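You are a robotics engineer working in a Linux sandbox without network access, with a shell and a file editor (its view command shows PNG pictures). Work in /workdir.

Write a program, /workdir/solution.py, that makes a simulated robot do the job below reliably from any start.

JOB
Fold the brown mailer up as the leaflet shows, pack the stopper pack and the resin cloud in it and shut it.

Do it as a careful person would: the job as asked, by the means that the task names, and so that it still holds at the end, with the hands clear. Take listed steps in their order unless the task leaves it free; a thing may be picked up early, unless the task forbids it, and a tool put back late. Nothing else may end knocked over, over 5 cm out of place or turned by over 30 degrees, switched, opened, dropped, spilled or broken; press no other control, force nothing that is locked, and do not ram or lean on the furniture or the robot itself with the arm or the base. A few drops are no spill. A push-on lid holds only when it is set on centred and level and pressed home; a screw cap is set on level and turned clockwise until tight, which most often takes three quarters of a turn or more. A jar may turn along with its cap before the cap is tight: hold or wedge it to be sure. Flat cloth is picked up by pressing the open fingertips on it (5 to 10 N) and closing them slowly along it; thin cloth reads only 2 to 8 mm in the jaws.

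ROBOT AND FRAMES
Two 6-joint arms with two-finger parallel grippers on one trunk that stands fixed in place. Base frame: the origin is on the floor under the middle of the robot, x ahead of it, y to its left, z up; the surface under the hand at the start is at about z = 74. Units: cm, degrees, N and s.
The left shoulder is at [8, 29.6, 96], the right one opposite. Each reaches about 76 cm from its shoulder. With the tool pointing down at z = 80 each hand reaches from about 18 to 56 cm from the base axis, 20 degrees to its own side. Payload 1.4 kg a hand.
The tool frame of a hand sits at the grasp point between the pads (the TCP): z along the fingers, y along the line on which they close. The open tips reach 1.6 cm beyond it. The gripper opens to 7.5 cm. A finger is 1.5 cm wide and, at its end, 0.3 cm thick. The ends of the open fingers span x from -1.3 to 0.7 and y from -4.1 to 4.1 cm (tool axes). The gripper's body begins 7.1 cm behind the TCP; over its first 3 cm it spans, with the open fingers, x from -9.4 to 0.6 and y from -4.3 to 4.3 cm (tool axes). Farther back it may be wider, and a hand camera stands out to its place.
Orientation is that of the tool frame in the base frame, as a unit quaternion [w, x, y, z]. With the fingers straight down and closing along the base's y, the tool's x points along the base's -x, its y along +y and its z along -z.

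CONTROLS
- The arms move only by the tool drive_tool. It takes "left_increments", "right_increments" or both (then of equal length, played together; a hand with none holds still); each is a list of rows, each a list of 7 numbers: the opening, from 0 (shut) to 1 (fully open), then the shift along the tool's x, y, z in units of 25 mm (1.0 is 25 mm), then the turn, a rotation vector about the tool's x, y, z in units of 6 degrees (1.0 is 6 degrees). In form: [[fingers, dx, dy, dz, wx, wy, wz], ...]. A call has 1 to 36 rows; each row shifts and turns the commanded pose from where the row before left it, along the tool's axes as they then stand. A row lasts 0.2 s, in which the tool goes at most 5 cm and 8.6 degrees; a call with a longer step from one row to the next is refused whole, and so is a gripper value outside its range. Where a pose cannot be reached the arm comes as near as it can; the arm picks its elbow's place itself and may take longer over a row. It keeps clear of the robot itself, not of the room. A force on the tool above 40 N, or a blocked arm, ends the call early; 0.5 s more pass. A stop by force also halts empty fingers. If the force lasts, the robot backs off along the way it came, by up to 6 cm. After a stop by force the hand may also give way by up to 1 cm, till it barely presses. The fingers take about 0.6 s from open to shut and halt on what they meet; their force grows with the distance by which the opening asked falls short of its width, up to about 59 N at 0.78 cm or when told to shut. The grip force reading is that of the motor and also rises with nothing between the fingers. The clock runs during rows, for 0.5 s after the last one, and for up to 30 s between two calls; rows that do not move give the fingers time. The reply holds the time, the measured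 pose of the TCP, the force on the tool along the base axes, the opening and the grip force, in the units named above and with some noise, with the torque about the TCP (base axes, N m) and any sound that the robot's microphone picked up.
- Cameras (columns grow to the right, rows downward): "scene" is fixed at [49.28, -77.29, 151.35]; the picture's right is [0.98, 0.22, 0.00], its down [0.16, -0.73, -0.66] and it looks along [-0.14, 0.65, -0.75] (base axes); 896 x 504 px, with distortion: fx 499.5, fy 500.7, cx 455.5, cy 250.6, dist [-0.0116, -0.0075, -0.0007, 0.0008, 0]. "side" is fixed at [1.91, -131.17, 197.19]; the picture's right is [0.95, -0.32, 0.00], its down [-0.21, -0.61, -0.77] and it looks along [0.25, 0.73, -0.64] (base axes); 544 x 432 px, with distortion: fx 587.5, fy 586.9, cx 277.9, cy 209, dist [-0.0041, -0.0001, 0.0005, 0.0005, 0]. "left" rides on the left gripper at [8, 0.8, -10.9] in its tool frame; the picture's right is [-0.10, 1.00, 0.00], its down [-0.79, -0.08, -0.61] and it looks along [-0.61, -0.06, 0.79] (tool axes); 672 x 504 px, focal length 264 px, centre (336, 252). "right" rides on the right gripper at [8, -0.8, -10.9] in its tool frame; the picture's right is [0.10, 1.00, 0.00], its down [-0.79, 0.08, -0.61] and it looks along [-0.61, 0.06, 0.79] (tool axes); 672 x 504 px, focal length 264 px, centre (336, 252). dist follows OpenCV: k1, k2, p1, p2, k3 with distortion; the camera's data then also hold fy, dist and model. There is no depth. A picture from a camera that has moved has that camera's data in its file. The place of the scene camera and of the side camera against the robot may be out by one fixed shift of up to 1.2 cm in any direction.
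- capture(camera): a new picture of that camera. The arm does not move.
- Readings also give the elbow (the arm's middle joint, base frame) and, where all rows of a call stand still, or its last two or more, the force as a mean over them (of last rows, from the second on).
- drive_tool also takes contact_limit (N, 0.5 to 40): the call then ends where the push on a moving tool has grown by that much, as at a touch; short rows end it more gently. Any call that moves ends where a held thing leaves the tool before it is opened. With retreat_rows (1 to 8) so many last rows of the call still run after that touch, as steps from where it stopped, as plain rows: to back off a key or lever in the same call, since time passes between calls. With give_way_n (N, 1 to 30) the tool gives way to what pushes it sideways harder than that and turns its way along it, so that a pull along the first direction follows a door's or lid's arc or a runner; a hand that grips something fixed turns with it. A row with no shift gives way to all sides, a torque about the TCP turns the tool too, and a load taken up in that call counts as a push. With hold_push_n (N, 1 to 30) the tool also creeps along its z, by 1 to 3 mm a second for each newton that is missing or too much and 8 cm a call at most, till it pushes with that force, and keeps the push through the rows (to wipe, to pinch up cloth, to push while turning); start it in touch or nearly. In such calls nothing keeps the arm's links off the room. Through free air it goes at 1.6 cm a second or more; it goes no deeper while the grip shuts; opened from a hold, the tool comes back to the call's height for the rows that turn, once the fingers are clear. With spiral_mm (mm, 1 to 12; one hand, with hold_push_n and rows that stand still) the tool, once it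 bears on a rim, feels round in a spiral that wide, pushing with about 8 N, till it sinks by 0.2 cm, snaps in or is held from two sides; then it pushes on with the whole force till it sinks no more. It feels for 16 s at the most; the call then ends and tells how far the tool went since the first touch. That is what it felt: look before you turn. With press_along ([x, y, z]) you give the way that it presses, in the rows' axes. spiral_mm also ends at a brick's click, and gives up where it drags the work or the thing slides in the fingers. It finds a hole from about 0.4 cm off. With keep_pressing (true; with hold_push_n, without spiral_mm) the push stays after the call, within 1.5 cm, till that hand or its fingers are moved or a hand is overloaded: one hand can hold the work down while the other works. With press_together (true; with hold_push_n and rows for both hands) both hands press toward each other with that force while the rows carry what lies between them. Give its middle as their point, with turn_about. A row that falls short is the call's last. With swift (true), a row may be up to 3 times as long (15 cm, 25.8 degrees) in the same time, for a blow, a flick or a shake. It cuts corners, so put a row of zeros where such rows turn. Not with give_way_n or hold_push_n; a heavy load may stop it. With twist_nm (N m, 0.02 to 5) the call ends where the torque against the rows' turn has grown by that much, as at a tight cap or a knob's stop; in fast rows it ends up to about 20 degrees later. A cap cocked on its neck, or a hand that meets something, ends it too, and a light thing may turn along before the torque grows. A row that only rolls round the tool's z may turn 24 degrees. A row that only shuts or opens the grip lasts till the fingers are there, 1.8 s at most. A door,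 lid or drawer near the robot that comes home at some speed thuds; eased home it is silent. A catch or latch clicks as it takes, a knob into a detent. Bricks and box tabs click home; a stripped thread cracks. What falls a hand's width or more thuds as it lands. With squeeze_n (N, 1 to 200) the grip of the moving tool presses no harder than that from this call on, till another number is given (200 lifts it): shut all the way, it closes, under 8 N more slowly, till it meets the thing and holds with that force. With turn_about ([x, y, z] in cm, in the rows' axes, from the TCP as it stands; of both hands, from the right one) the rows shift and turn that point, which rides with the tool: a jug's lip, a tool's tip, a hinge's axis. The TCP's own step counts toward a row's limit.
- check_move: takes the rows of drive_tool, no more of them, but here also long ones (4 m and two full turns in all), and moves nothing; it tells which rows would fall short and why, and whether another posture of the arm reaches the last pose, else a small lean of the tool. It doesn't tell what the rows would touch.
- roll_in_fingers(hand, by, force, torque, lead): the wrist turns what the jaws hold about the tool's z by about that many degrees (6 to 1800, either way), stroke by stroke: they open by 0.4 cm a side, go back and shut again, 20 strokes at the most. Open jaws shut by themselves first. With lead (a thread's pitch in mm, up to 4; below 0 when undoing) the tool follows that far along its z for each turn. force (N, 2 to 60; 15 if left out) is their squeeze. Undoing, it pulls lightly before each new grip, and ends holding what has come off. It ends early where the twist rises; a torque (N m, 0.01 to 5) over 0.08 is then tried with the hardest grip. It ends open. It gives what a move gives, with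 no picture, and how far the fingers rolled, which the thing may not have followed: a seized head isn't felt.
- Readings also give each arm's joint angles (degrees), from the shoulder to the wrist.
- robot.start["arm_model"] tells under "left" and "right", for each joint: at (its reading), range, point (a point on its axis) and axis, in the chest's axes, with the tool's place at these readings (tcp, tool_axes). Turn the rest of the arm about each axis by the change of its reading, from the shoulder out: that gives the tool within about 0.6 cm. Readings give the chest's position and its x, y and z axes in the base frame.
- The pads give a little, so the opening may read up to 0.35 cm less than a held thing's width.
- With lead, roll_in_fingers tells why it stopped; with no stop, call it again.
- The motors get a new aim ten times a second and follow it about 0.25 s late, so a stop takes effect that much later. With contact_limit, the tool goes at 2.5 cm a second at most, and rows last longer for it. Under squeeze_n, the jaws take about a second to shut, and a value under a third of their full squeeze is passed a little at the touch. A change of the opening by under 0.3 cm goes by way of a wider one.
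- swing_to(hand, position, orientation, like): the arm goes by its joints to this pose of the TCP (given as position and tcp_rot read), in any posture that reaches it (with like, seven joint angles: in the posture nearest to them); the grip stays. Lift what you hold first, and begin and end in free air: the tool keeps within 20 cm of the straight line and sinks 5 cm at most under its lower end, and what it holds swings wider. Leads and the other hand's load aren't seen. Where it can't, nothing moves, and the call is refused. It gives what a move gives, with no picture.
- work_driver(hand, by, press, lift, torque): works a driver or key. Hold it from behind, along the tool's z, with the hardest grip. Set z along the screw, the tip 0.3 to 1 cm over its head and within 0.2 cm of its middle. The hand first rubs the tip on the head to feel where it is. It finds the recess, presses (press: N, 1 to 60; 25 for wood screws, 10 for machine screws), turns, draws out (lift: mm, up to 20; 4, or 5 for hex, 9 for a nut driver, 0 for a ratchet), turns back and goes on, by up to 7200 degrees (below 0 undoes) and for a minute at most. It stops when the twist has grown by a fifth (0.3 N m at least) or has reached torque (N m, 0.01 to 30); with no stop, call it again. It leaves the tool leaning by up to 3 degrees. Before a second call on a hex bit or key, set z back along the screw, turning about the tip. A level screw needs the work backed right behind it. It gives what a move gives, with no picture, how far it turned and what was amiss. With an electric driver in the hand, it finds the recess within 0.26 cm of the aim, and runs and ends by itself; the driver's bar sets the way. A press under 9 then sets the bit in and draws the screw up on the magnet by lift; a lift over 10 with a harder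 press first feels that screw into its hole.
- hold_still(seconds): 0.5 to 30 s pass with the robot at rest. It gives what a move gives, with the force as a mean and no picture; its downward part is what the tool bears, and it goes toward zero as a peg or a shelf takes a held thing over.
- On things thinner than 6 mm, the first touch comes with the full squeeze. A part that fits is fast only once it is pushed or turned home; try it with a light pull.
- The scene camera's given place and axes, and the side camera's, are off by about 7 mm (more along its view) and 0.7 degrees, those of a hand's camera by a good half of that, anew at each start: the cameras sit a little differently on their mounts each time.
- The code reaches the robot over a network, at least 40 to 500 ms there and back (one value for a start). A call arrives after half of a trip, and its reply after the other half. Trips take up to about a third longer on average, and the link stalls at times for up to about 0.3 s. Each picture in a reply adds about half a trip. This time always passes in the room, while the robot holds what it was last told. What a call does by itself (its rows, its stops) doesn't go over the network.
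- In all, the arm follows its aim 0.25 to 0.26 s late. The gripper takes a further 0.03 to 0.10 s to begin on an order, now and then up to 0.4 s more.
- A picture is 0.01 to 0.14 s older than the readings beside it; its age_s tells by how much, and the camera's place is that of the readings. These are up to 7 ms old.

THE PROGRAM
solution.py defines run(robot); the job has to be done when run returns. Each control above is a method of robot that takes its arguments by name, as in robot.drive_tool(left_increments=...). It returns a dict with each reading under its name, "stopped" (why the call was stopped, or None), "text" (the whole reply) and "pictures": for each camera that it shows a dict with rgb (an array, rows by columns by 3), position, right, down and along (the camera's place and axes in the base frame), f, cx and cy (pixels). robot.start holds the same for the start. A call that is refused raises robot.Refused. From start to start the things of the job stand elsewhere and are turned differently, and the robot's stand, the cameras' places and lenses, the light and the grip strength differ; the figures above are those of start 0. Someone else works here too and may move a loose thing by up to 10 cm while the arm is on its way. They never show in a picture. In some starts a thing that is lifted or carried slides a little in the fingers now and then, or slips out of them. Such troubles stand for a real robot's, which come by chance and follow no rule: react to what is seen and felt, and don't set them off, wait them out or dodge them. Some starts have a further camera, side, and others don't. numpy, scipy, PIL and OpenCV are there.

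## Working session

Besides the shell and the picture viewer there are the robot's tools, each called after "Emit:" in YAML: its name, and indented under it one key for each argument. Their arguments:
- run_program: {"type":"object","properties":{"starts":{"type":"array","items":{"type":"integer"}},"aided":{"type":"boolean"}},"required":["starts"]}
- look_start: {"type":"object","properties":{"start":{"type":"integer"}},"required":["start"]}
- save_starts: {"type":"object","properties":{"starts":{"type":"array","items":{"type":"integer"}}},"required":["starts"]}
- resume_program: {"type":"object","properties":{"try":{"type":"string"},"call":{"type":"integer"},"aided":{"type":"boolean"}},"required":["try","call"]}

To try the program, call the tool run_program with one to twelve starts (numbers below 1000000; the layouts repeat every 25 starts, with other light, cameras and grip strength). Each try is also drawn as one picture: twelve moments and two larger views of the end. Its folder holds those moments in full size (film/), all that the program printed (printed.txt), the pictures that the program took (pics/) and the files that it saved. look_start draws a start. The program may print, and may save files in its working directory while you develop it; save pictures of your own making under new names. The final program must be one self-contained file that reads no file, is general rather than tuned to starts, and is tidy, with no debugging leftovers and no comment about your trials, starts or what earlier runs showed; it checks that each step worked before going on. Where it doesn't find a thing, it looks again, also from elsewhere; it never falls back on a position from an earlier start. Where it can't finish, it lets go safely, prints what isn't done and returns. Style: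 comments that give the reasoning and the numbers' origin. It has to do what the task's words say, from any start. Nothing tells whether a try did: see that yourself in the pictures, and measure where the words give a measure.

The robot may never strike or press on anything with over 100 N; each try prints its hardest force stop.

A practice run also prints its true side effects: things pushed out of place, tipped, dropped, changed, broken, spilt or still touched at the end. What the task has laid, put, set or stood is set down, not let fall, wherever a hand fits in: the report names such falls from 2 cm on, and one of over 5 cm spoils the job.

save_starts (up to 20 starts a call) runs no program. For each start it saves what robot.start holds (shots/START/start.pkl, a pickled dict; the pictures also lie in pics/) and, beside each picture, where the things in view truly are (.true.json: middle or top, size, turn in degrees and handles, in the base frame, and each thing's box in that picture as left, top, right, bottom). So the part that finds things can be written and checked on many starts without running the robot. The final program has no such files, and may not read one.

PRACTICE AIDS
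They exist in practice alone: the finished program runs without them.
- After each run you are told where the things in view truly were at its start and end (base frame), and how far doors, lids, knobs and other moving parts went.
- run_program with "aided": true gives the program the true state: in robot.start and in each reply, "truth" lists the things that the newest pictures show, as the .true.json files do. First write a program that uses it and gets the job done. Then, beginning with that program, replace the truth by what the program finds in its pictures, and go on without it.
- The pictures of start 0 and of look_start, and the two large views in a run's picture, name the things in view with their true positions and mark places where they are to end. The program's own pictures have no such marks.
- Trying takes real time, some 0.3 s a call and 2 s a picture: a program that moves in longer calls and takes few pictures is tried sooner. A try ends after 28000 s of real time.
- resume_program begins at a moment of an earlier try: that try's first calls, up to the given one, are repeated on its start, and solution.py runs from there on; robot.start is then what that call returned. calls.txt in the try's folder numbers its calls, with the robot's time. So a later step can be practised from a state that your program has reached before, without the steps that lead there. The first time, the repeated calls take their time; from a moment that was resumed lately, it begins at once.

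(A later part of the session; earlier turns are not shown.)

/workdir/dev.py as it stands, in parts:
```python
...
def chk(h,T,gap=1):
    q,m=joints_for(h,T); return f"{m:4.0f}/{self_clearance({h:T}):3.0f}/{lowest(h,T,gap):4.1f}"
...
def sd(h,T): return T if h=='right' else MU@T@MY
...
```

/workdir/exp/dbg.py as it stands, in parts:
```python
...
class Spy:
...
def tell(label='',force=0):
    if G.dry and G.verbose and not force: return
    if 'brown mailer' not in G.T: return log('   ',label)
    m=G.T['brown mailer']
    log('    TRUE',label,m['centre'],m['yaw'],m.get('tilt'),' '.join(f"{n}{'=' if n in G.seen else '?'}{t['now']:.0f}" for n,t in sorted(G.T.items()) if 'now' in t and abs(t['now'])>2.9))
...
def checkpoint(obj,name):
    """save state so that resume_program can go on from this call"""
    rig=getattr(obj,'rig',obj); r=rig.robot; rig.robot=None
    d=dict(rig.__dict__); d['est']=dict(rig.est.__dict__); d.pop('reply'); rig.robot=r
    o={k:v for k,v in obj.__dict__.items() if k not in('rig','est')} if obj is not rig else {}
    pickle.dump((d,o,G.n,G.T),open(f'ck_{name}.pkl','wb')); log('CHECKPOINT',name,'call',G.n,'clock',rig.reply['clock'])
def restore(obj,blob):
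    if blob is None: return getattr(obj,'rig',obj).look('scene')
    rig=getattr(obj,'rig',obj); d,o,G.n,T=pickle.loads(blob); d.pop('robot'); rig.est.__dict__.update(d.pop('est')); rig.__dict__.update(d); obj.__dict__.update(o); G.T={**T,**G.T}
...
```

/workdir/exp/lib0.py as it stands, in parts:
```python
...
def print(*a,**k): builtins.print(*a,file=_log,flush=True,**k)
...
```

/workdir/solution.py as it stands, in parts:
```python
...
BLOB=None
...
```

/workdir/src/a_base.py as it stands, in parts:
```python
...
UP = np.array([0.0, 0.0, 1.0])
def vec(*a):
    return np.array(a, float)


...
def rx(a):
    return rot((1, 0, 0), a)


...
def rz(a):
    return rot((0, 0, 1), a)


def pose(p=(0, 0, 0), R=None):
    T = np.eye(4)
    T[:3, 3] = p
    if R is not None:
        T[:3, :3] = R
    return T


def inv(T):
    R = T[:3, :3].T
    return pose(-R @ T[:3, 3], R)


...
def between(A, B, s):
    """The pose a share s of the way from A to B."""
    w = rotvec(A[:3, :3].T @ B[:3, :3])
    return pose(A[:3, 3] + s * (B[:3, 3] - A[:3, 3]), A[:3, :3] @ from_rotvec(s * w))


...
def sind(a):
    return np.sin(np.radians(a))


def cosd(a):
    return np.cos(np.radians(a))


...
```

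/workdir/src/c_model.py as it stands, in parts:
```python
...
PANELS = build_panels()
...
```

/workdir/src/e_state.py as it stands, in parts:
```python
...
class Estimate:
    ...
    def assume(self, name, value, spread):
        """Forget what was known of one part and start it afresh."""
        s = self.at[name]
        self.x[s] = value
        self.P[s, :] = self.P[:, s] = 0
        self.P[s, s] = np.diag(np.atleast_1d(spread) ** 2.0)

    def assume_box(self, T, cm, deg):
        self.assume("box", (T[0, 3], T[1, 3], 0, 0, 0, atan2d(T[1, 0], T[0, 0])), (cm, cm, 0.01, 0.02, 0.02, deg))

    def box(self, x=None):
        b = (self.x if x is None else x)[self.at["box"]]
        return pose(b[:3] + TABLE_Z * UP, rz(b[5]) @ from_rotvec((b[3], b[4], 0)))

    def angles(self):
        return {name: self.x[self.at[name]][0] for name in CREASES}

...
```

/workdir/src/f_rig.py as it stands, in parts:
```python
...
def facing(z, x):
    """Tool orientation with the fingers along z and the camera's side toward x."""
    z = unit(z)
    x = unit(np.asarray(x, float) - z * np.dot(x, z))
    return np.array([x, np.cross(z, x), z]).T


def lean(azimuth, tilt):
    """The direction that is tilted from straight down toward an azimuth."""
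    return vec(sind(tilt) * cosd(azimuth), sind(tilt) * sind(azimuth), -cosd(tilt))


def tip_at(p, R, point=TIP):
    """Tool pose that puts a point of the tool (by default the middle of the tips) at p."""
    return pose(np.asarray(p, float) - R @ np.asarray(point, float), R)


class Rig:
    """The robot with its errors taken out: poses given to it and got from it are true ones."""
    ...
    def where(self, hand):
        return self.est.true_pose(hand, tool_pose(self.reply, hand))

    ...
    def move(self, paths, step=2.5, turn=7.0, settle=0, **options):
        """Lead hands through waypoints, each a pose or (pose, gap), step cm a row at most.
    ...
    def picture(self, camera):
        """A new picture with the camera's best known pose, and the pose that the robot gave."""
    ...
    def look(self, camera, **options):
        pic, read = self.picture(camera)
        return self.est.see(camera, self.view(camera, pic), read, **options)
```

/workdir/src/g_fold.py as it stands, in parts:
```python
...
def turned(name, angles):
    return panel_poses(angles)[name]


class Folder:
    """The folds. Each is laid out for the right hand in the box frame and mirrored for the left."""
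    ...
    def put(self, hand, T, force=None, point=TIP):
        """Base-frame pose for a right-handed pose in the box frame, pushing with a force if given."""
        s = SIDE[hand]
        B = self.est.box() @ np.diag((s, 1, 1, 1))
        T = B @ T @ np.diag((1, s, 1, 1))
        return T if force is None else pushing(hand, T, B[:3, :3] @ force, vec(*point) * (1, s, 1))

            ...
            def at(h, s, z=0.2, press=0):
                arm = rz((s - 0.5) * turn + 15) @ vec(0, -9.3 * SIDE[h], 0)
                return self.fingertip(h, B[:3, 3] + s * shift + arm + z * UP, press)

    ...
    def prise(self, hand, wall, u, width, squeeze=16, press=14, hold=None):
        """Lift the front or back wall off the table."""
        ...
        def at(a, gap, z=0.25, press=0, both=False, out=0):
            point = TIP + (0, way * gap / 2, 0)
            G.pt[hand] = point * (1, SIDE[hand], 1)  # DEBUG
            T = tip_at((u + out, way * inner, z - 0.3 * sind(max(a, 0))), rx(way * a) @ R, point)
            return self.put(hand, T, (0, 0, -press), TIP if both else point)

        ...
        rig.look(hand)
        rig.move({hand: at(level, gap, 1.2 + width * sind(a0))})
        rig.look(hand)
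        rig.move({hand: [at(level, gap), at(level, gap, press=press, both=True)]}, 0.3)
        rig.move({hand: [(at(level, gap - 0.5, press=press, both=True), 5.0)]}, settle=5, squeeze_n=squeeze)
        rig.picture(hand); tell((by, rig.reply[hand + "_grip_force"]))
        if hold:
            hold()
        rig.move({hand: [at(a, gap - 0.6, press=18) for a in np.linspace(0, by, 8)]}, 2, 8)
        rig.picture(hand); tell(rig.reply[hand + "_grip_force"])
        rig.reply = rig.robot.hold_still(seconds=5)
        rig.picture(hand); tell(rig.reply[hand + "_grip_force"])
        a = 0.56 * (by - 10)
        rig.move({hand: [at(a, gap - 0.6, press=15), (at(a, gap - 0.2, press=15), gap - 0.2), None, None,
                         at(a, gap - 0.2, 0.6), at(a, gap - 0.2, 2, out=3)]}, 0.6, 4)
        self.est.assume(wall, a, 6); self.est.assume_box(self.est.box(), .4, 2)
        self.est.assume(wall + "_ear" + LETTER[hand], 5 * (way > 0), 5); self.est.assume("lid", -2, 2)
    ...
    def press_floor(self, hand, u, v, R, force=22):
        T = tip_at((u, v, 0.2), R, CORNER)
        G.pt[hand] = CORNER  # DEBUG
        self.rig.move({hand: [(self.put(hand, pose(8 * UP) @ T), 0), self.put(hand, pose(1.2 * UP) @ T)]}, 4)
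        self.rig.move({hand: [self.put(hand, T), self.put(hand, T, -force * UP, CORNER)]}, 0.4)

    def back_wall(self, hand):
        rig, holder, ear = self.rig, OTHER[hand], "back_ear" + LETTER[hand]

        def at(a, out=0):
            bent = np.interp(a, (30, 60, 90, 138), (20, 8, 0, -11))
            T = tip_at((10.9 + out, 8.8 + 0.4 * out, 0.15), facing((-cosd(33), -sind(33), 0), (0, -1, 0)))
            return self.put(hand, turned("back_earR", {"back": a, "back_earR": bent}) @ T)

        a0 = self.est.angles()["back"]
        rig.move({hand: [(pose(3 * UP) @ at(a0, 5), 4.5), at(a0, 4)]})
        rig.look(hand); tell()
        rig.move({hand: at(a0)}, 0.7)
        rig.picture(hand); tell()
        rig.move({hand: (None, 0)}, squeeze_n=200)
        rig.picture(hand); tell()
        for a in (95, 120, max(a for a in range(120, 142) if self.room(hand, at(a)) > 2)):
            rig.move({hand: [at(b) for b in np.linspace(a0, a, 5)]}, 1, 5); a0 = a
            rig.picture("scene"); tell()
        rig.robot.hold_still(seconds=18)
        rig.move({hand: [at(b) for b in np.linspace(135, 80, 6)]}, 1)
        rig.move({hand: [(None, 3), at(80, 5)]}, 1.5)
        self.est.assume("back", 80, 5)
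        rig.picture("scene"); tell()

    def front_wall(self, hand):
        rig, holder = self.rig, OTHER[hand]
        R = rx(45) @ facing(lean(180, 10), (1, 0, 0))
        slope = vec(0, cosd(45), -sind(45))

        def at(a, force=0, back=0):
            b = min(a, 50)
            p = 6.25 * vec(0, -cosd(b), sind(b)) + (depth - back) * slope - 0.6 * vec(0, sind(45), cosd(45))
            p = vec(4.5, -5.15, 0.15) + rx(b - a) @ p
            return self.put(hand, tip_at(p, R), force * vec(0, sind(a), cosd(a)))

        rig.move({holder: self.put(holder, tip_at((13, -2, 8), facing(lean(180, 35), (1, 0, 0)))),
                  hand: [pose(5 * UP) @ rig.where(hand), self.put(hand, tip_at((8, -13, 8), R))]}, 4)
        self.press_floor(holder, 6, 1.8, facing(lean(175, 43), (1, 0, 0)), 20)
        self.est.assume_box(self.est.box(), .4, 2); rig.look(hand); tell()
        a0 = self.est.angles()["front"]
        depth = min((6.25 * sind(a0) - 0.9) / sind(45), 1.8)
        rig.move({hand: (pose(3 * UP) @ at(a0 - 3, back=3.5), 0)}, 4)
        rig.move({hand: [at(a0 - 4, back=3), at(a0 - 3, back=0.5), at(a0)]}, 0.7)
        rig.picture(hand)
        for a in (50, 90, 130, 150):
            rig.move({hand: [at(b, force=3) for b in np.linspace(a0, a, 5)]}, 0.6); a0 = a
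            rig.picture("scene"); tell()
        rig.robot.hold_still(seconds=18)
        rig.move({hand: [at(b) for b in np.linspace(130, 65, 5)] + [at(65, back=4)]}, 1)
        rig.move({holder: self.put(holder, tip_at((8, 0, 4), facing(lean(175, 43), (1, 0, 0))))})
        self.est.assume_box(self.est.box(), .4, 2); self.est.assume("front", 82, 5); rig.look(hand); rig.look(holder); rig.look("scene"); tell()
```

```bash
cd /workdir && ./lg
```

```text
3 fit side 58 414 
box [39.01 11.25 0. -0. 0. -70.66] [4, 3] | [39.1, 11.0, 74.2] -71.0 0 
26 l [-9.04 1.62 1.53] e [-0.14 -0.18 0.24] F [-1 -1 2] g 0.0
26 r [9.09 -1.08 1.66] e [0.09 -0.13 0.38] F [0 0 2] g 0.0
27 l [-9.1 1.55 0.15] e [0.07 0.12 0.28] F [1 1 9] g 0.0
27 r [9.22 -1.24 -0.04] e [-0.01 0.25 0.54] F [2 -5 7] g 0.0
28 l [-9.35 4.27 0.11] e [-0.22 -1.49 0.33] F [2 -1 8] g 0.0
28 r [9.67 2.39 -0.17] e [0.06 -2.98 0.66] F [-3 -1 14] g 0.0
29 l [-8.86 6.18 9.82] e [0.01 -0. -0.27] F [0 0 -3] g 7.5
29 r [9.22 6.07 9.85] e [-0.09 -0.12 -0.33] F [-4 7 -1] g 7.5
30 fit left 232 254 
31 fit right 236 258  | [42.2, 12.0, 74.2] -68.0 0 
32 l [-8.85 2.03 1.6 ] e [0.01 -0.03 0.32] F [-1 0 2] g 0.0
32 r [8.99 -1.2 1.48] e [-0.01 -0.01 0.17] F [1 -6 2] g 0.0
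33 l [-9.04 1.69 0.13] e [0.11 0.03 0.33] F [-1 -1 7] g 0.0
33 r [8.92 -1.29 -0.03] e [-0.26 0.46 0.67] F [2 -7 7] g 0.0
34 l [-9.26 1.94 0.07] e [-0.2 -1.07 0.3 ] F [0 -3 8] g 0.0
34 r [9.32 -1.01 -0.07] e [-0.29 -2.07 0.74] F [-3 3 14] g 0.0
35 l [-8.72 3.28 9.88] e [0.04 -0.15 -0.21] F [1 -1 -3] g 7.5
35 r [9.25 1.88 10.03] e [-0.1 -0.03 -0.15] F [-3 10 0] g 7.5
36 fit left 228 254 
37 fit right 247 268  | [42.4, 12.1, 74.2] -67.0 0 
38 l [-8.81 1.99 1.35] e [0.04 -0.08 0.07] F [-1 0 2] g 0.0
38 r [8.93 -1.22 1.4 ] e [-0.06 -0.01 0.1 ] F [3 -10 1] g 0.0
39 l [-9.11 1.72 0.09] e [0.03 0.04 0.29] F [-1 -1 8] g 0.0
39 r [9.05 -1.41 -0.06] e [-0.15 0.43 0.65] F [-2 6 10] g 0.0
40 l [-9.25 1.96 0.08] e [-0.2 -0.83 0.31] F [0 -3 5] g 0.0
40 r [9.27 -1.2 -0.17] e [-0.34 -1.92 0.65] F [-3 2 14] g 0.0
41 l [-8.7 3.05 9.94] e [0.05 -0.14 -0.15] F [0 0 -4] g 7.48
41 r [9.14 1.55 9.88] e [-0.21 -0.01 -0.31] F [1 1 -2] g 7.5
42 fit left 229 255 
43 fit right 244 273  | [42.6, 12.1, 74.2] -67.0 0 
44 l [-8.89 2.07 1.5 ] e [-0.05 -0.04 0.21] F [-1 -1 2] g 0.0
44 r [8.93 -1.15 1.45] e [-0.07 0.1 0.14] F [-1 4 1] g 0.0
45 l [-9.03 1.72 0.09] e [0.11 0.01 0.3 ] F [-1 0 6] g 0.0
45 r [9.03 -1.55 -0.07] e [-0.16 0.33 0.64] F [1 -1 7] g 0.0
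46 l [-9.21 1.97 0.06] e [-0.21 -0.72 0.29] F [-2 -7 6] g 0.0
46 r [9.43 -1.31 -0.16] e [-0.17 -1.8 0.64] F [1 -13 12] g 0.0
47 l [-8.7 3. 10. ] e [0.01 -0.09 -0.09] F [-1 -1 -2] g 7.5
47 r [9.23 1.37 9.79] e [-0.14 0.1 -0.38] F [0 2 -3] g 7.5
48 fit left 229 256 
49 fit right 255 287  | [43.0, 12.3, 74.2] -67.0 0 
50 l [-8.79 2.04 1.44] e [0.05 -0.1 0.15] F [-1 0 2] g 0.0
50 r [8.93 -1.14 1.46] e [-0.06 0.14 0.16] F [3 -11 1] g 0.0
51 l [-8.95 1.84 0.05] e [0.18 0.09 0.26] F [-1 -3 7] g 0.0
51 r [9.07 -1.55 -0.12] e [-0.12 0.37 0.61] F [-2 6 10] g 0.0
52 l [-9.1 1.99 0.06] e [-0.05 -0.35 0.29] F [-2 -6 7] g 0.0
52 r [9.35 -1.39 -0.15] e [-0.18 -1.32 0.66] F [1 -13 11] g 0.0
53 l [-8.8 2.59 9.99] e [-0.05 -0.15 -0.1 ] F [0 0 -2] g 7.5
53 r [9.17 0.76 9.92] e [-0.15 0.05 -0.26] F [1 -4 -2] g 7.5
54 fit left 230 256 
55 fit right 270 294  | [43.2, 12.3, 74.2] -66.0 0 
56 l [-8.99 2.05 1.29] e [-0.16 -0.1 0. ] F [0 0 2] g 0.0
56 r [8.84 -1.24 1.61] e [-0.15 0.05 0.29] F [0 0 3] g 0.0
57 l [-9.07 1.9 0.02] e [0.06 0.15 0.24] F [0 2 8] g 0.0
57 r [9.01 -1.45 -0.09] e [-0.18 0.48 0.65] F [1 -2 9] g 0.0
58 l [-9.18 2.03 0.01] e [-0.1 -0.22 0.24] F [-3 -4 9] g 0.0
58 r [9.23 -1.31 -0.12] e [-0.26 -1.07 0.69] F [1 -10 10] g 0.0
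59 l [-8.82 2.51 9.94] e [-0.04 -0.14 -0.15] F [0 0 -2] g 7.48
59 r [9.29 0.57 9.79] e [0.02 0.03 -0.38] F [2 -6 -3] g 7.5
60 fit left 234 256 
61 fit right 270 297  | [43.2, 12.4, 74.2] -66.0 0 
62 r [31.14 -34.7 21.47] e [-0.08 0.15 0.04] F [0 0 -2] g 7.5
CHECKPOINT cal call 62 clock 91.8
63 l [-3.06 -4.65 6. ] e [-0.06 -0.25 -0. ] F [1 1 2] g 7.48
64 fit left 148 164 
65 l [-3.15 -4.58 1.27] e [-0.15 -0.18 0.07] F [-1 -1 3] g 7.48
66 fit left 97 114 
67 l [-3.13 -4.73 0.17] e [-0.04 0.36 0.81] F [3 2 20] g 7.43
68 l [-3.27 -5.15 0.01] e [-0.19 -0.05 0.65] F [-1 -3 18] g 5.96 | (44, 10.3) [43.0, 12.3, 74.2] -66.0 0 
70 l [-3.3 -4.97 -0.1 ] e [-0.5 -1.89 2.03] F [-1 -5 12] g 5.92 | 15.6 [43.0, 12.3, 74.1] -66.0 0 front=47 | 13.2 [43.0, 12.3, 74.1] -66.0 0 front=47
74 l [-6.17 -4.63 1.64] e [-0.17 -0.23 -0.26] F [3 0 -2] g 7.25
75 l [-5.97 -2.49 7.94] e [0.03 -0.14 -0.23] F [3 4 -1] g 7.25
76 fit left 237 246 front=23 frontEL=-4 | [43.0, 12.3, 74.2] -66.0 0 front=21
CHECKPOINT pf call 76 clock 114.1
77 l [-10.18 4.21 6.02] e [-0.18 -0.04 0.02] F [-4 -5 1] g 7.25
78 fit left 177 197 front=20 frontEL=-3
79 l [-10.17 4.23 1.41] e [-0.17 -0.02 0.21] F [0 0 2] g 7.25
80 fit left 177 196 front=19 frontEL=-1
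81 l [-10.12 4.06 0. ] e [-0.31 0.44 0.71] F [-1 -4 15] g 7.22
82 l [-10.03 4.48 -0.07] e [-0.22 0.86 0.64] F [0 0 14] g 6.28 | (54, 10.0) [43.1, 12.4, 74.2] -66.0 0 front=21
84 r [19.07 -2.97 1.71] e [0.07 0.03 0.31] F [0 0 2] g 0.0
85 r [19.14 -3.45 -0.39] e [-0.55 1.58 1.39] F [0 -5 18] g 0.0
86 l [-9.97 4.15 -0.65] e [-0.5 1.87 2.15] F [0 0 12] g 4.91 | 0.0 [43.1, 12.4, 74.2] -66.0 0 back=4 front?21 | 0.1 [43.1, 12.4, 74.2] -66.0 0 back=4 front?21
90 l [-13.14 4.15 1.79] e [-0.14 -0.1 -0.09] F [4 3 -2] g 7.06
91 l [-13. 2.38 7.9 ] e [0. -0.07 0.07] F [-2 -4 0] g 7.06
92 fit left 253 270 back=3 backEL=-4 front=19 frontEL=-2 | [43.1, 12.4, 74.2] -66.0 0 back=4 front?21
CHECKPOINT pb call 92 clock 145.3
!! unreachable 93 left -38.4 [20. 97. -76. 126. -56. 54.]
93 l [-14.59 8.14 6.43] e [-0.07 -2.15 3.83] F [1 11 -3] g 5.44
93 >> left hand out of reach, approached as far as the arm can: row 9 (row 9: joint 4 at its end (1 is at the shoulder); short by 0.5 cm and 6.0 degrees)
```

```bash
cd /workdir && python3 - <<'E'
s=open('src/g_fold.py').read()
s=s.replace("np.linspace(0, by, 8)]}, 2, 8)","np.linspace(0, by, 8)]}, 2, 8, squeeze_n=8)")
s=s.replace("at(a, gap - 0.6, press=18) for","at(a, gap - 0.6, press=21) for")
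open('src/g_fold.py','w').write(s)
E
cat > exp/e1.py <<'E'
def run(robot):
    rig=Rig(Spy(robot)); j=Folder(rig); restore(j,BLOB)
    j.prise('left','back',10.0,5.9,hold=lambda:j.press_floor('right',19,-3,facing(lean(150,30),(1,0,0)),12))
    if j.est.angles()['back']<20: j.prise('left','back',10.0,5.9)
    checkpoint(j,'pb')
    if j.est.angles()['back']<20: return
    j.back_wall('left'); checkpoint(j,'b')
    j.front_wall('right'); checkpoint(j,'f')
E
./mk exp/e1.py runs/032_start15/ck_pf.pkl
```

```text
(no output)
```

Emit:
resume_program:
  try: "032_start15"
  call: 76
  aided: true

```text
start 15: the program ran to its end; ended at 171 s after 31 calls; force stops 0; side effects: mailer right inner is still touched; picture: runs/033_start15/film.png
truly, at the start (base frame, cm): brown mailer middle [39.1, 11.0, 74.2], turned -71.0 degrees; stopper pack middle [43.8, -23.3, 75.0], turned 85.0 degrees; brown mailer inside top [39.4, 11.1, 74.3], turned -71.0 degrees; resin cloud middle [51.0, 46.2, 74.9], turned 49.0 degrees; brown mailer right front ear middle [34.9, -1.8, 74.2], turned to -0.0 degrees (shut 90.0, open 0.0); brown mailer right wall top middle [44.1, -3.6, 74.2], turned to -0.0 degrees (shut 90.0, open 0.0); brown mailer right inner wall middle [45.2, -6.9, 74.2], turned to -0.0 degrees (shut 90.0, open 0.0); brown mailer right outer wall middle [43.0, -0.4, 74.2], turned to 0.0 degrees (shut 90.0, open 0.0); brown mailer left front ear middle [27.8, 18.5, 74.2], turned to -0.0 degrees (shut 90.0, open 0.0); brown mailer front wall middle [31.2, 8.3, 74.2], turned to -0.0 degrees (shut 90.0, open 0.0); brown mailer left outer wall middle [35.1, 22.3, 74.2], turned to 0.0 degrees (shut 90.0, open 0.0); brown mailer left wall top middle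 [34.0, 25.6, 74.2], turned to -0.0 degrees (shut 90.0, open 0.0); brown mailer left inner wall middle [32.9, 28.8, 74.2], turned to -0.0 degrees (shut 90.0, open 0.0); brown mailer right back ear middle [50.3, 3.5, 74.2], turned to -0.0 degrees (shut 90.0, open 0.0); brown mailer left back ear middle [43.3, 23.8, 74.2], turned to -0.0 degrees (shut 90.0, open 0.0); brown mailer back wall middle [46.9, 13.7, 74.2], turned to -0.0 degrees (shut 90.0, open 0.0)
truly, at the end (base frame, cm): brown mailer middle [43.0, 12.4, 74.2], turned -66.0 degrees; stopper pack middle [43.8, -23.3, 75.0], turned 85.0 degrees; brown mailer inside top [43.4, 12.6, 74.3], turned -66.0 degrees; resin cloud middle [51.0, 46.2, 74.9], turned 49.0 degrees; brown mailer right inner wall middle [50.7, -4.9, 74.1], turned to 0.3 degrees (shut 90.0, open 0.0); brown mailer right wall top middle [49.3, -1.8, 74.1], turned to -0.3 degrees (shut 90.0, open 0.0); brown mailer right outer wall middle [47.9, 1.4, 74.2], turned to -0.0 degrees (shut 90.0, open 0.0); brown mailer left back ear middle [45.9, 25.4, 75.5], turned to 1.1 degrees (shut 90.0, open 0.0); brown mailer left lid wing middle [53.0, 27.8, 78.9], turned to 0.1 degrees (shut 90.0, open 0.0); brown mailer right front ear middle [40.1, -0.7, 75.2], turned to 0.0 degrees (shut 90.0, open 0.0); brown mailer left wall top middle [36.8, 26.5, 74.2], turned to 0.4 degrees (shut 90.0, open 0.0); brown mailer left inner wall middle [35.4, 29.7, 74.2], turned to 0.0 degrees (shut 90.0, open 0.0); brown mailer left outer wall middle [38.2, 23.4, 74.2], turned to 0.0 degrees (shut 90.0, open 0.0); brown mailer right back ear middle [54.6, 5.7, 75.4], turned to 0.1 degrees (shut 90.0, open 0.0); brown mailer lid middle [57.1, 18.6, 78.9], turned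 to -0.8 degrees (shut 90.0, open 0.0); brown mailer back wall middle [50.4, 15.6, 75.5], turned to 25.4 degrees (shut 90.0, open 0.0)
truly, parts that move: brown mailer right front ear turns from 90 (shut) to 0 (open) degrees: -0 at the start, -0 to 0.1 on the way, 0 at the end; brown mailer right wall top turns from 90 (shut) to 0 (open) degrees: -0 at the start, -0.3 to 0.2 on the way, -0.3 at the end; brown mailer right inner wall turns from 90 (shut) to 0 (open) degrees: -0 at the start, -0 to 0.5 on the way, 0.3 at the end; brown mailer right outer wall turns from 90 (shut) to 0 (open) degrees: 0 at the start, -0.8 to 0 on the way, -0 at the end; brown mailer left front ear turns from 90 (shut) to 0 (open) degrees: -0 at the start, -0 to 0.1 on the way, 0 at the end; brown mailer front wall turns from 90 (shut) to 0 (open) degrees: -0 at the start, -0 to 46.9 on the way, 20.7 at the end; brown mailer left outer wall turns from 90 (shut) to 0 (open) degrees: 0 at the start, 0 to 0.2 on the way, 0 at the end; brown mailer left wall top turns from 90 (shut) to 0 (open) degrees: -0 at the start, -0 to 0.4 on the way, 0.4 at the end
```

```bash
cd /workdir && ./lg
```

```text
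77 l [-10.22 4.19 5.99] e [-0.22 -0.06 -0.01] F [-4 -6 1] g 7.25
78 fit left 174 198 front=20 frontEL=-2
79 l [-10.19 4.14 1.4 ] e [-0.19 -0.11 0.2 ] F [0 1 3] g 7.25
80 fit left 175 196 front=19 frontEL=-1
81 l [-10.15 4.15 0.04] e [-0.34 0.53 0.75] F [-1 -4 16] g 7.22
82 l [-10.05 4.45 -0.09] e [-0.24 0.83 0.62] F [1 2 15] g 6.28 | (54, 13.6) [43.1, 12.4, 74.2] -66.0 0 front=21
84 r [19.06 -2.89 1.63] e [0.06 0.11 0.23] F [0 0 1] g 0.0
85 r [19.16 -3.37 -0.31] e [-0.39 1.25 1.07] F [0 -2 13] g 0.0
86 l [-10.07 4.18 -0.71] e [-0.69 2.22 2.56] F [-2 -3 15] g 4.94 | 0.1 [43.1, 12.4, 74.2] -66.0 0 back=4 front?21 | 0.0 [43.1, 12.4, 74.2] -66.0 0 back=4 front?21
90 l [-13.17 4.14 1.74] e [-0.17 -0.11 -0.13] F [4 2 -2] g 7.12
91 l [-13.01 2.31 7.85] e [-0.01 -0.14 0.01] F [-2 -3 0] g 7.12
92 fit left 247 268 back=3 backEL=-4 front=19 frontEL=-2 | [43.1, 12.4, 74.2] -66.0 0 back=4 front?21
93 l [-10.07 4.3 5.99] e [-0.07 0.05 -0.01] F [-4 -6 0] g 7.12
94 fit left 188 199 back=2 backEL=-4 front=19 frontEL=-2
95 l [-10.01 4.17 1.56] e [-0.01 -0.08 0.07] F [-3 -4 2] g 7.12
96 fit left 183 198 back=2 backEL=-4 front=18 frontEL=-2
97 l [-10.08 4.18 -0. ] e [-0.27 0.57 0.72] F [2 2 17] g 7.1
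98 l [-10.05 4.53 -0.06] e [-0.24 0.91 0.65] F [0 1 14] g 6.22 | (54, 10.3) [43.2, 12.4, 74.2] -67.0 0 back=4 front?21
100 l [-9.92 4.51 -0.44] e [-0.53 2.56 2.83] F [-1 -2 19] g 5.61 | 10.7 [43.0, 12.4, 74.2] -66.0 0 back=59 front?21 | 10.7 [43.0, 12.4, 74.2] -66.0 0 back=59 front?21
104 l [-13.05 4.19 1.75] e [-0.05 -0.06 -0.12] F [4 2 -3] g 7.12
105 l [-13.07 2.36 7.88] e [-0.07 -0.1 0.05] F [-1 -2 0] g 7.12
106 fit left 230 250 back=24 backEL=-2 front=18 frontEL=-2 lid=1 | [43.0, 12.4, 74.2] -66.0 0 back=25 front?21
CHECKPOINT pb call 106 clock 167.0
!! unreachable 107 left -5.8 [20. 71. -40. 94. -55. 52.]
107 l [-15.5 8.68 7.53] e [-0.99 -0.35 3.22] F [0 1 0] g 4.51
107 >> left hand out of reach, approached as far as the arm can: row 11 (row 11: joint 4 at its end (1 is at the shoulder); short by 0.5 cm and 4.0 degrees)
```

```bash
cd /workdir && cat > t.py <<'E'
from dev import *
def ear(a,sl,bent,out=0):
    T=tip_at((10.9+out,8.8+.4*out,.15),facing((-cosd(sl),-sind(sl),0),(0,-1,0)))
    return turned('back_earR',{'back':a,'back_earR':bent})@T
h='left'
for P in ((43,12.4,-66),(43,13,-58)):
  print(h,P)
  for sl in (20,26,33):
    print(sl,' | '.join(chk(h,pose((P[0],P[1],74),rz(P[2]))@sd(h,ear(a,sl,b,o))) for a,b,o in ((25,20,4),(25,30,4),(25,12,4),(25,20,0),(90,0,0),(120,-6,0),(139,-10,0),(145,-15,0))))
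E
python3 t.py
```

```text
left (43, 12.4, -66)
20   25/ 17/ 3.4 |   33/ 16/ 5.5 |   12/ 17/ 1.6 |   24/ 17/ 1.5 |   20/ 15/-1.3 |   23/  9/-0.8 |   20/  5/ 0.3 |   14/  5/ 1.6
26   18/ 18/ 3.6 |   32/ 17/ 5.6 |    1/ 19/ 1.9 |   27/ 19/ 1.7 |   26/ 17/ 0.3 |   26/  9/ 0.6 |   17/  4/ 1.4 |   16/  4/ 2.0
33    4/ 19/ 3.8 |   18/ 19/ 5.7 |  -13/ 20/ 2.1 |   15/ 20/ 1.9 |   33/ 18/ 2.3 |   24/  9/ 2.3 |   14/  3/ 2.4 |   13/  2/ 2.4
left (43, 13, -58)
20   24/ 13/ 3.4 |   33/ 13/ 5.5 |   18/ 14/ 1.6 |   24/ 14/ 1.5 |   23/ 10/-1.3 |   18/  4/-0.8 |    5/  1/ 0.3 |   11/  1/ 1.6
26   27/ 14/ 3.6 |   35/ 14/ 5.6 |   20/ 15/ 1.9 |   26/ 15/ 1.7 |   29/ 12/ 0.3 |   17/  5/ 0.6 |    3/  0/ 1.4 |    6/  0/ 2.0
33   21/ 15/ 3.8 |   32/ 15/ 5.7 |    8/ 16/ 2.1 |   29/ 17/ 1.9 |   36/ 14/ 2.3 |   16/  5/ 2.3 |    4/  0/ 2.4 |    3/ -0/ 2.4
```

```bash
cd /workdir && sed -i 's/(20, 8, 0, -11))/(27, 8, 0, -11))/; s/\[(pose(3 \* UP) @ at(a0, 5), 4.5), at(a0, 4)\]/[(at(a0, 5), 4.5), at(a0, 4)]/' src/g_fold.py
cat > exp/e1.py <<'E'
def run(robot):
    rig=Rig(Spy(robot)); j=Folder(rig); restore(j,BLOB)
    j.back_wall('left'); checkpoint(j,'b')
    j.front_wall('right'); checkpoint(j,'f')
E
./mk exp/e1.py runs/033_start15/ck_pb.pkl; ./dry
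```

```text
!! close 120 1.2
dry ok 42 s 127 calls
```

Emit:
resume_program:
  try: "033_start15"
  call: 106
  aided: true

```text
start 15: the program ran to its end; ended at 254 s after 37 calls; force stops 0; side effects: none; picture: runs/034_start15/film.png
truly, at the start (base frame, cm): brown mailer middle [39.1, 11.0, 74.2], turned -71.0 degrees; stopper pack middle [43.8, -23.3, 75.0], turned 85.0 degrees; brown mailer inside top [39.4, 11.1, 74.3], turned -71.0 degrees; resin cloud middle [51.0, 46.2, 74.9], turned 49.0 degrees; brown mailer right front ear middle [34.9, -1.8, 74.2], turned to -0.0 degrees (shut 90.0, open 0.0); brown mailer right wall top middle [44.1, -3.6, 74.2], turned to -0.0 degrees (shut 90.0, open 0.0); brown mailer right inner wall middle [45.2, -6.9, 74.2], turned to -0.0 degrees (shut 90.0, open 0.0); brown mailer right outer wall middle [43.0, -0.4, 74.2], turned to 0.0 degrees (shut 90.0, open 0.0); brown mailer left front ear middle [27.8, 18.5, 74.2], turned to -0.0 degrees (shut 90.0, open 0.0); brown mailer front wall middle [31.2, 8.3, 74.2], turned to -0.0 degrees (shut 90.0, open 0.0); brown mailer left outer wall middle [35.1, 22.3, 74.2], turned to 0.0 degrees (shut 90.0, open 0.0); brown mailer left wall top middle [34.0, 25.6, 74.2], turned to -0.0 degrees (shut 90.0, open 0.0); brown mailer left inner wall middle [32.9, 28.8, 74.2], turned to -0.0 degrees (shut 90.0, open 0.0); brown mailer right back ear middle [50.3, 3.5, 74.2], turned to -0.0 degrees (shut 90.0, open 0.0); brown mailer left back ear middle [43.3, 23.8, 74.2], turned to -0.0 degrees (shut 90.0, open 0.0); brown mailer back wall middle [46.9, 13.7, 74.2], turned to -0.0 degrees (shut 90.0, open 0.0)
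truly, at the end (base frame, cm): brown mailer middle [45.8, 13.3, 74.1], turned -48.0 degrees; stopper pack middle [43.8, -23.3, 75.0], turned 85.0 degrees; brown mailer inside top [46.1, 13.6, 74.3], turned -48.0 degrees; resin cloud middle [51.0, 46.2, 74.9], turned 49.0 degrees; brown mailer left outer wall middle [37.7, 22.2, 74.2], turned to 0.0 degrees (shut 90.0, open 0.0); brown mailer left back ear middle [42.9, 25.2, 77.1], turned to 1.8 degrees (shut 90.0, open 0.0); brown mailer left wall top middle [35.4, 24.8, 74.2], turned to 0.3 degrees (shut 90.0, open 0.0); brown mailer left front ear middle [33.0, 16.2, 76.0], turned to 0.0 degrees (shut 90.0, open 0.0); brown mailer front wall middle [40.2, 8.2, 76.0], turned to 37.4 degrees (shut 90.0, open 0.0); brown mailer left lid wing middle [44.9, 26.0, 85.1], turned to 0.7 degrees (shut 90.0, open 0.0); brown mailer left inner wall middle [33.1, 27.3, 74.2], turned to 0.0 degrees (shut 90.0, open 0.0); brown mailer back wall middle [50.2, 17.3, 77.2], turned to 75.9 degrees (shut 90.0, open 0.0); brown mailer lid middle [51.7, 18.7, 85.1], turned to -0.5 degrees (shut 90.0, open 0.0); brown mailer right front ear middle [47.5, 0.3, 76.0], turned to 0.2 degrees (shut 90.0, open 0.0); brown mailer tuck flap middle [53.1, 20.0, 92.6], turned to 0.0 degrees (shut 90.0, open 0.0); brown mailer right outer wall middle [53.9, 4.5, 74.2], turned to 0.0 degrees (shut 90.0, open 0.0)
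truly, parts that move: brown mailer right front ear turns from 90 (shut) to 0 (open) degrees: -0 at the start, -0 to 0.3 on the way, 0.2 at the end; brown mailer right wall top turns from 90 (shut) to 0 (open) degrees: -0 at the start, -0.4 to 0.2 on the way, -0.2 at the end; brown mailer right inner wall turns from 90 (shut) to 0 (open) degrees: -0 at the start, -0 to 0.5 on the way, 0.4 at the end; brown mailer right outer wall turns from 90 (shut) to 0 (open) degrees: 0 at the start, -0.8 to 0.6 on the way, 0 at the end; brown mailer left front ear turns from 90 (shut) to 0 (open) degrees: -0 at the start, -0 to 0.1 on the way, 0 at the end; brown mailer front wall turns from 90 (shut) to 0 (open) degrees: -0 at the start, -0 to 67 on the way, 37.4 at the end; brown mailer left outer wall turns from 90 (shut) to 0 (open) degrees: 0 at the start, 0 to 0.2 on the way, 0 at the end; brown mailer left wall top turns from 90 (shut) to 0 (open) degrees: -0 at the start, -0 to 0.4 on the way, 0.3 at the end
```

```bash
cd /workdir && ./lg
```

```text
107 l [-14.38 8.51 4.86] e [-0.18 -0.23 -0.1 ] F [-1 4 0] g 4.51
108 fit left 209 221 back=25 backEL=-1 front=18 frontEL=-2 | [43.0, 12.4, 74.2] -66.0 0 back=25 front?21
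109 l [-10.8 8.03 2.52] e [-0.16 0. -0.12] F [-2 -2 2] g 4.51 | [43.0, 12.4, 74.2] -66.0 0 back=25 front?21
111 l [-10.62 7.99 2.6 ] e [0.02 -0.04 -0.05] F [0 -6 1] g 0.21 | [43.2, 12.5, 74.2] -67.0 0 back=24 backEL=26 front?21 wingL=18
113 l [-10.96 4.68 3.63] e [-0.06 -0.2 -0.16] F [-1 4 -2] g 0.21 | [43.0, 12.4, 74.2] -66.0 0 back=92 front?21
115 l [-10.93 3.36 3.35] e [-0.05 -0.22 -0.1 ] F [-1 2 2] g 0.21 | [43.0, 12.4, 74.2] -66.0 0 back=118 backEL=-6 front?21
117 l [-10.88 2.46 2.83] e [-0.03 -0.14 0.03] F [-7 2 5] g 0.21 | [43.1, 12.4, 74.2] -66.0 0 back?118 backEL=-10 backER=-4 front?21 wingL=-6
120 l [-10.95 5.68 3.6 ] e [-0.05 0. -0.16] F [0 -6 2] g 0.21
121 l [-16.06 5.76 5.42] e [-0.17 -0.03 -0.36] F [0 1 -2] g 3.0 | [43.2, 12.4, 74.2] -66.0 0 back?80 front?21
CHECKPOINT b call 122 clock 207.7
123 l [-13.08 -2.07 7.84] e [-0.08 -0.07 -0.16] F [2 4 -1] g 3.0
123 r [8.03 -13.05 7.94] e [0.03 -0.05 -0.06] F [-1 3 -1] g 0.0
124 l [-6.04 1.86 1.32] e [-0.04 0.06 -0.08] F [0 -1 3] g 0.0
125 l [-6.32 1.52 -0.42] e [2.13 0.95 1.69] F [-7 -6 28] g 0.0
126 fit right 143 184 back=80 backEL=-1 front=18 frontEL=-2 | [43.2, 12.4, 74.1] -67.0 0 back=80 front=21
127 r [4.36 -13.16 5.87] e [-0.14 -0.16 0.08] F [2 -2 0] g 0.0
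!! close 128 1.1
128 r [4.63 -10.56 0.7 ] e [0.13 -0.12 0.07] F [1 -2 2] g 0.0
130 r [4.8 -8.76 3.19] e [0.3 -0.9 -1.01] F [1 -2 -6] g 0.0 | [43.4, 12.3, 74.1] -66.0 0 back=80 front=45
132 r [5.39 -6.27 4.25] e [0.85 -1.12 -1.07] F [3 -8 1] g 0.0 | [44.6, 12.3, 74.1] -60.0 0 back=78 front=59
134 r [5.31 -3.35 3.4 ] e [0.74 -0.9 -0.57] F [3 -8 4] g 0.0 | [46.2, 12.8, 74.1] -50.0 0 back=77 front=64
136 r [5.17 -2.22 2.21] e [0.6 -0.7 -0.32] F [5 -8 5] g 0.0 | [46.5, 13.0, 74.1] -48.0 0 back=77 front=67
139 r [4.48 -9.33 7.65] e [-0.02 0.22 -0.01] F [-3 6 -3] g 0.0
140 l [-8.51 0.13 3.4 ] e [-0.14 0.1 -0.26] F [2 1 -3] g 0.0
141 fit right 59 189 back=80 backEL=-1 front=81 frontEL=-2
142 fit left 28 196 back=80 front=84 frontEL=-2
143 fit scene 36 219 back=80 backEL=-1 front=82 frontEL=-2 | [45.8, 13.3, 74.1] -48.0 0 back=76 front=37
CHECKPOINT f call 143 clock 252.8
```

```bash
cd /workdir && cat > t.py <<'E'
from dev import *
def cl(a,t,u=4):
    T=tip_at((u,-5.15,4.0),facing(lean(180,t),(1,0,0)))
    return turned('front',{'front':a-90})@T
h='left'
for P in ((43,12.4,-66),(43,13,-58),(45,16,-58)):
  print(h,P)
  for t in (-10,0,10,20,30):
    print(t,' | '.join(chk(h,pose((P[0],P[1],74),rz(P[2]))@sd(h,cl(a,t))) for a in (35,45,55,90,130,140,146)))
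E
python3 t.py
```

```text
left (43, 12.4, -66)
-10   33/  2/ 1.7 |   42/  4/ 3.4 |   52/  6/ 4.2 |   34/ 16/ 6.1 |  -26/ 17/ 3.8 |  -32/ 16/ 2.6 |  -35/ 16/ 1.5
0   33/  2/ 2.7 |   44/  4/ 3.8 |   51/  6/ 4.7 |   45/ 15/ 6.6 |   -5/ 23/ 4.2 |  -28/ 17/ 3.3 |  -33/ 17/ 2.5
10   35/  1/ 2.6 |   36/  3/ 3.7 |   39/  6/ 4.5 |   57/ 14/ 6.5 |    6/ 23/ 4.1 |  -14/ 21/ 3.2 |  -30/ 17/ 2.4
20   24/ -1/ 2.3 |   25/  2/ 3.5 |   28/  5/ 4.4 |   52/ 13/ 6.2 |   17/ 21/ 3.9 |   -0/ 23/ 3.0 |  -14/ 21/ 2.1
30   15/ -2/ 1.9 |   16/  1/ 3.3 |   19/  4/ 4.1 |   43/ 12/ 6.0 |   28/ 19/ 3.7 |   11/ 21/ 2.8 |   -0/ 21/ 1.8
left (43, 13, -58)
-10   34/  2/ 1.7 |   43/  4/ 3.4 |   47/  6/ 4.2 |   32/ 15/ 6.1 |  -13/ 20/ 3.8 |  -30/ 17/ 2.6 |  -34/ 16/ 1.5
0   33/  2/ 2.7 |   43/  3/ 3.8 |   53/  5/ 4.7 |   45/ 14/ 6.6 |    2/ 23/ 4.2 |  -19/ 19/ 3.3 |  -30/ 17/ 2.5
10   34/  2/ 2.6 |   44/  3/ 3.7 |   46/  5/ 4.5 |   58/ 12/ 6.5 |   14/ 21/ 4.1 |   -2/ 23/ 3.2 |  -15/ 21/ 2.4
20   33/  0/ 2.3 |   32/  2/ 3.5 |   34/  5/ 4.4 |   51/ 11/ 6.2 |   26/ 19/ 3.9 |   11/ 20/ 3.0 |    0/ 21/ 2.1
30   22/ -1/ 1.9 |   22/  1/ 3.3 |   23/  4/ 4.1 |   41/ 11/ 6.0 |   39/ 17/ 3.7 |   24/ 18/ 2.8 |   14/ 19/ 1.8
left (45, 16, -58)
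-10   33/  4/ 1.7 |   42/  6/ 3.4 |   52/  8/ 4.2 |   32/ 17/ 6.1 |  -25/ 18/ 3.8 |  -31/ 17/ 2.6 |  -35/ 17/ 1.5
0   33/  4/ 2.7 |   44/  5/ 3.8 |   54/  7/ 4.7 |   45/ 16/ 6.6 |   -5/ 23/ 4.2 |  -28/ 18/ 3.3 |  -32/ 17/ 2.5
10   36/  4/ 2.6 |   40/  5/ 3.7 |   42/  7/ 4.5 |   57/ 14/ 6.5 |    8/ 23/ 4.1 |  -12/ 21/ 3.2 |  -29/ 17/ 2.4
20   28/  1/ 2.3 |   28/  4/ 3.5 |   31/  7/ 4.4 |   53/ 13/ 6.2 |   19/ 21/ 3.9 |    2/ 22/ 3.0 |  -11/ 22/ 2.1
30   18/ -1/ 1.9 |   19/  2/ 3.3 |   21/  6/ 4.1 |   44/ 13/ 6.0 |   31/ 19/ 3.7 |   14/ 20/ 2.8 |    3/ 21/ 1.8
```

```bash
cd /workdir && python3 - <<'E'
s=open('src/g_fold.py').read()
a=s.index('    def front_wall')
s=s[:a]+'''    def wall_grip(self, a=90, tilt=20, back=0, gap=0):
        T = tip_at((5.5, -5.15 + gap / 2, 4.3 + back), facing(lean(180, tilt), (1, 0, 0)))
        return turned("front", {"front": a - 90}) @ T

    def front_wall(self, hand):
        rig = self.rig

        def scoop(a, gap, back=0, under=0):
            def edge(a):
                return 6.25 * vec(0, -cosd(a), sind(a))
            T = pose(edge(a) - edge(45) + (0, -under, 0)) @ self.wall_grip(45, 20, back, gap - 0.3)
            return self.put(hand, T), gap

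        rig.move({hand: [self.put(hand, tip_at((16, -4, 7), facing(lean(170, 35), (1, 0, 0)))),
                         (self.put(hand, tip_at((9, -11, 6), rx(25) @ facing(lean(180, 20), (1, 0, 0)))), 3)]}, 4)
        self.est.assume_box(self.est.box(), .4, 2); rig.look(hand); tell()
        a0 = self.est.angles()["front"]
        rig.move({hand: [scoop(a0, 3, 3, 0.5), scoop(a0, 3, 0, 0.5)]}, 1)
        rig.picture(hand); tell()
        rig.move({hand: [scoop(a0, 1.4), scoop(45, 0.4), (None, 0)]}, 0.5)
        rig.picture(hand); tell()
        rig.move({hand: [self.put(hand, self.wall_grip(a)) for a in np.linspace(45, 90, 5)]}, 1)
        rig.picture("scene"); tell()
        self.carry(hand, pose((42, 14, 74), rz(-55)))
        rig.move({hand: [self.put(hand, self.wall_grip(a)) for a in np.linspace(90, 143, 7)]}, 1, 5)
        rig.picture("scene"); tell()
        rig.robot.hold_still(seconds=18)
        rig.move({hand: [self.put(hand, self.wall_grip(a)) for a in np.linspace(143, 90, 7)]}, 1)
        self.est.assume("front", 90, 3)
        rig.picture("scene"); tell()

    def carry(self, hand, goal, tilt=20):
        B = self.est.box()
        T = inv(B) @ self.put(hand, self.wall_grip(90, tilt))
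        self.rig.move({hand: [between(B, goal, s) @ T for s in np.linspace(0, 1, 5)]}, 2, 5)
        self.est.assume_box(goal, 0.5, 3)

    def ear(self, hand, wall):
        rig, way, a0 = self.rig, PANELS[wall][2][1], self.est.angles()[wall]

        def at(a, r=3.3, up=0):
            if wall == "back":
                tilt, z, az = np.interp(a, (40, 100), (57, 43)), np.interp(a, (40, 100), (3.5, 1.8)), 172
            else:
                tilt, z, az = 43, 3.0, 180
            p = vec(8.5 + r * cosd(a) + 0.6 * sind(a), way * (5.15 + z / np.tan(np.radians(a0)) - r * sind(a) + 0.6 * cosd(a)), z + up)
            return self.put(hand, tip_at(p, facing(lean(np.interp(a, (20, 70), (180, az)), tilt), (1, 0, 0))))

        rig.move({hand: [(at(10, 8, 1), 0), at(-12, 7), at(-20)]}, 3)
        a = -20
        for b in (50, 100, 130, 155):
            rig.move({hand: [at(c) for c in np.linspace(a, b, 4)]}, 0.7); a = b
            rig.picture(hand); tell()
        rig.robot.hold_still(seconds=4)
        rig.move({hand: [at(c) for c in np.linspace(a, 60, 5)] + [at(40, 7)]}, 1.2)
        rig.picture(hand); tell()
'''
open('src/g_fold.py','w').write(s)
E
cat > exp/e1.py <<'E'
def run(robot):
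    rig=Rig(Spy(robot)); j=Folder(rig); restore(j,BLOB)
    rig.move({'right':[pose(4*UP)@rig.where('right'),tip_at((36,-20,86),facing(lean(60,30),(0,-1,0)))]},4)
    j.front_wall('left'); j.carry('left',pose((44,6,74),rz(-105)))
    rig.move({'right':j.put('right',tip_at((17,-4,7),facing(lean(175,40),(1,0,0))))},4); rig.look('right'); tell()
    checkpoint(j,'f')
    j.ear('right','front'); j.ear('right','back'); checkpoint(j,'e')
E
./mk exp/e1.py runs/034_start15/ck_b.pkl; ./dry;  ./sim x=43.2 y=12.4 yaw=-66 ang=back:81,front:22 | grep -v '^[0-9]* [lr] ' | cut -c1-190
```

```text
!! close 125 -0.6
!! close 126 0.3
!! close 127 1.5
dry ok 46 s 147 calls
    TRUE  [43.2, 12.4, 74.1] -66 0 back=81 front=22
    TRUE  [43.2, 12.4, 74.1] -66 0 back=81 front=22
!! close 3 -0.3
    TRUE  [43.2, 12.4, 74.1] -66 0 back=81 front=22
!! close 4 0.2
    TRUE Lf+0:front=64 Lf-0:front=65 [43.6, 12.3, 74.3] -67 1 back=79 front=45
!! close 5 1.3
    TRUE Lf-0:front=110 Lf+0:front=71 Lf-1:front=63 Lf+1:front=35 [43.8, 12.1, 74.9] -66 4 back=79 front=88 outerL=4
    TRUE Lf-0:front=97 Lf+0:front=72 Lf+1:front=23 Lf-1:front=53 [42.7, 13.8, 74.8] -55 4 back=80 front=89 outerL=4
    TRUE Lf-0:front=149 Lf+0:front=139 Lf+1:front=80 Lf-1:front=84 Lw5:tuck=1 Lw5:lid=2 [42.8, 14.1, 75.1] -47 5 back=33 front=141 front_earL=-5 lid=-9 outerL=4
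    TRUE Lf-0:front=212 Lf+0:front=213 Lf+1:front=147 Lf-1:front=144 Lw5:lid=0 [42.6, 13.5, 75.8] -54 11 back=30 back_earL=7 front=89 front_earL=-23 outerL=10
    TRUE Lf-0:front=158 Lf-1:front=92 Lf+0:front=148 Lf+1:front=80 [44.0, 4.9, 75.8] -105 10 back=30 back_earL=7 front=89 front_earL=-7 lid=-3 outerL=10
    TRUE Lf-0:front=59 Lf+0:front=59 [44.0, 4.9, 75.8] -105 10 back=30 back_earL=7 front=89 front_earL=-7 outerL=10
CHECKPOINT f call 11 clock 44.8
    TRUE Lf-0:front=59 Lf+0:front=83 Rf-0:innerR=0 Lf-1:front=2 Lf+1:front=26 Rf-1:front_earR=0 [44.0, 4.9, 75.8] -105 10 back=30 back_earL=7 front=89 front_earL=-7 outerL=10 outerR=-4
    TRUE Lf-0:front=151 Lf+0:front=154 Rf-1:front_earR=2 Lf-1:front=91 Lf+1:front=85 Rf-0:outerR=10 [45.0, 5.5, 75.4] -102 8 back=30 back_earL=5 front=88 front_earL=-10 front_earR=20 outerL=
    TRUE Lf-0:front=103 Lf+0:front=117 Rf-1:front_earR=3 Rf-0:outerR=8 Lf+1:front=43 Lf-1:front=41 Rf-0:front_earR=3 [44.1, 5.6, 75.3] -104 7 back=31 back_earL=4 front=90 front_earL=-10 fron
    TRUE Lf-0:front=66 Lf+0:front=68 Rf-0:front_earR=2 Rf+0:front_earR=4 Rf+0:outerR=2 Lf+1:front=15 Lf-1:front=30 Rf-0:floor=2 Rf+0:floor=3 [44.0, 5.7, 75.3] -105 7 back=31 back_earL=4 fron
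    TRUE Lf-0:front=101 Lf+0:front=69 Rf+0:front_earR=4 Lf-1:front=54 Lf+1:front=26 Rf+1:front_earR=7 [43.5, 5.7, 75.2] -106 7 back=31 back_earL=4 front=91 front_earL=-10 front_earR=126 oute
    TRUE Lf-0:front=73 Lf+0:front=82 Lf+1:front=36 Rf+0:front_earR=4 Rf+1:front_earR=8 Lf-1:front=35 Rf-0:front_earR=0 Rf+0:outerR=3 Rf-0:outerR=2 [43.8, 4.8, 75.4] -105 8 back=31 back_earL=
    TRUE Lf-0:front=64 Lf-1:front=0 Lf+0:front=62 Rf+0:outerR=0 Rf-0:outerR=0 [43.8, 4.8, 75.5] -105 8 back=31 back_earL=5 front=90 front_earL=-10 front_earR=73 outerL=8 outerR=-4
    TRUE Lf-0:front=103 Lf+0:front=118 Lf+1:front=55 Rf+0:back_earR=11 Lf-1:front=37 [43.6, 5.6, 75.0] -105 6 back=34 back_earR=6 front=90 front_earL=-10 front_earR=73 outerL=6
    TRUE Lf-0:front=110 Lf-1:front=55 Lf+0:front=118 Rf+0:back_earR=18 Lf+1:front=57 [42.6, 7.7, 74.1] -104 0 back=32 back_earR=8 front=93 front_earL=-10 front_earR=72
21   >> OVERLOAD left
    TRUE Lf-0:front=80 Lf-1:front=29 Lf+0:front=62 Lf+1:front=41 Rf+0:back_earR=12 [42.5, 7.9, 74.1] -103 0 back=30 back_earR=-3 front=94 front_earL=-10 front_earR=72
    TRUE Lf-0:front=66 Lf+0:front=59 Rf+0:back_earR=12 Lf+1:front=9 [42.8, 8.2, 74.2] -101 0 back=26 front=94 front_earL=-10 front_earR=72
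    TRUE Lf-0:front=108 Lf+0:front=110 Rf+0:back_earR=15 Lf-1:front=43 Lf+1:front=39 [43.7, 5.2, 74.9] -105 5 back=31 back_earR=4 front=90 front_earL=-10 front_earR=72 outerL=5
CHECKPOINT e call 25 clock 77.6
sim 78 s in 19
```

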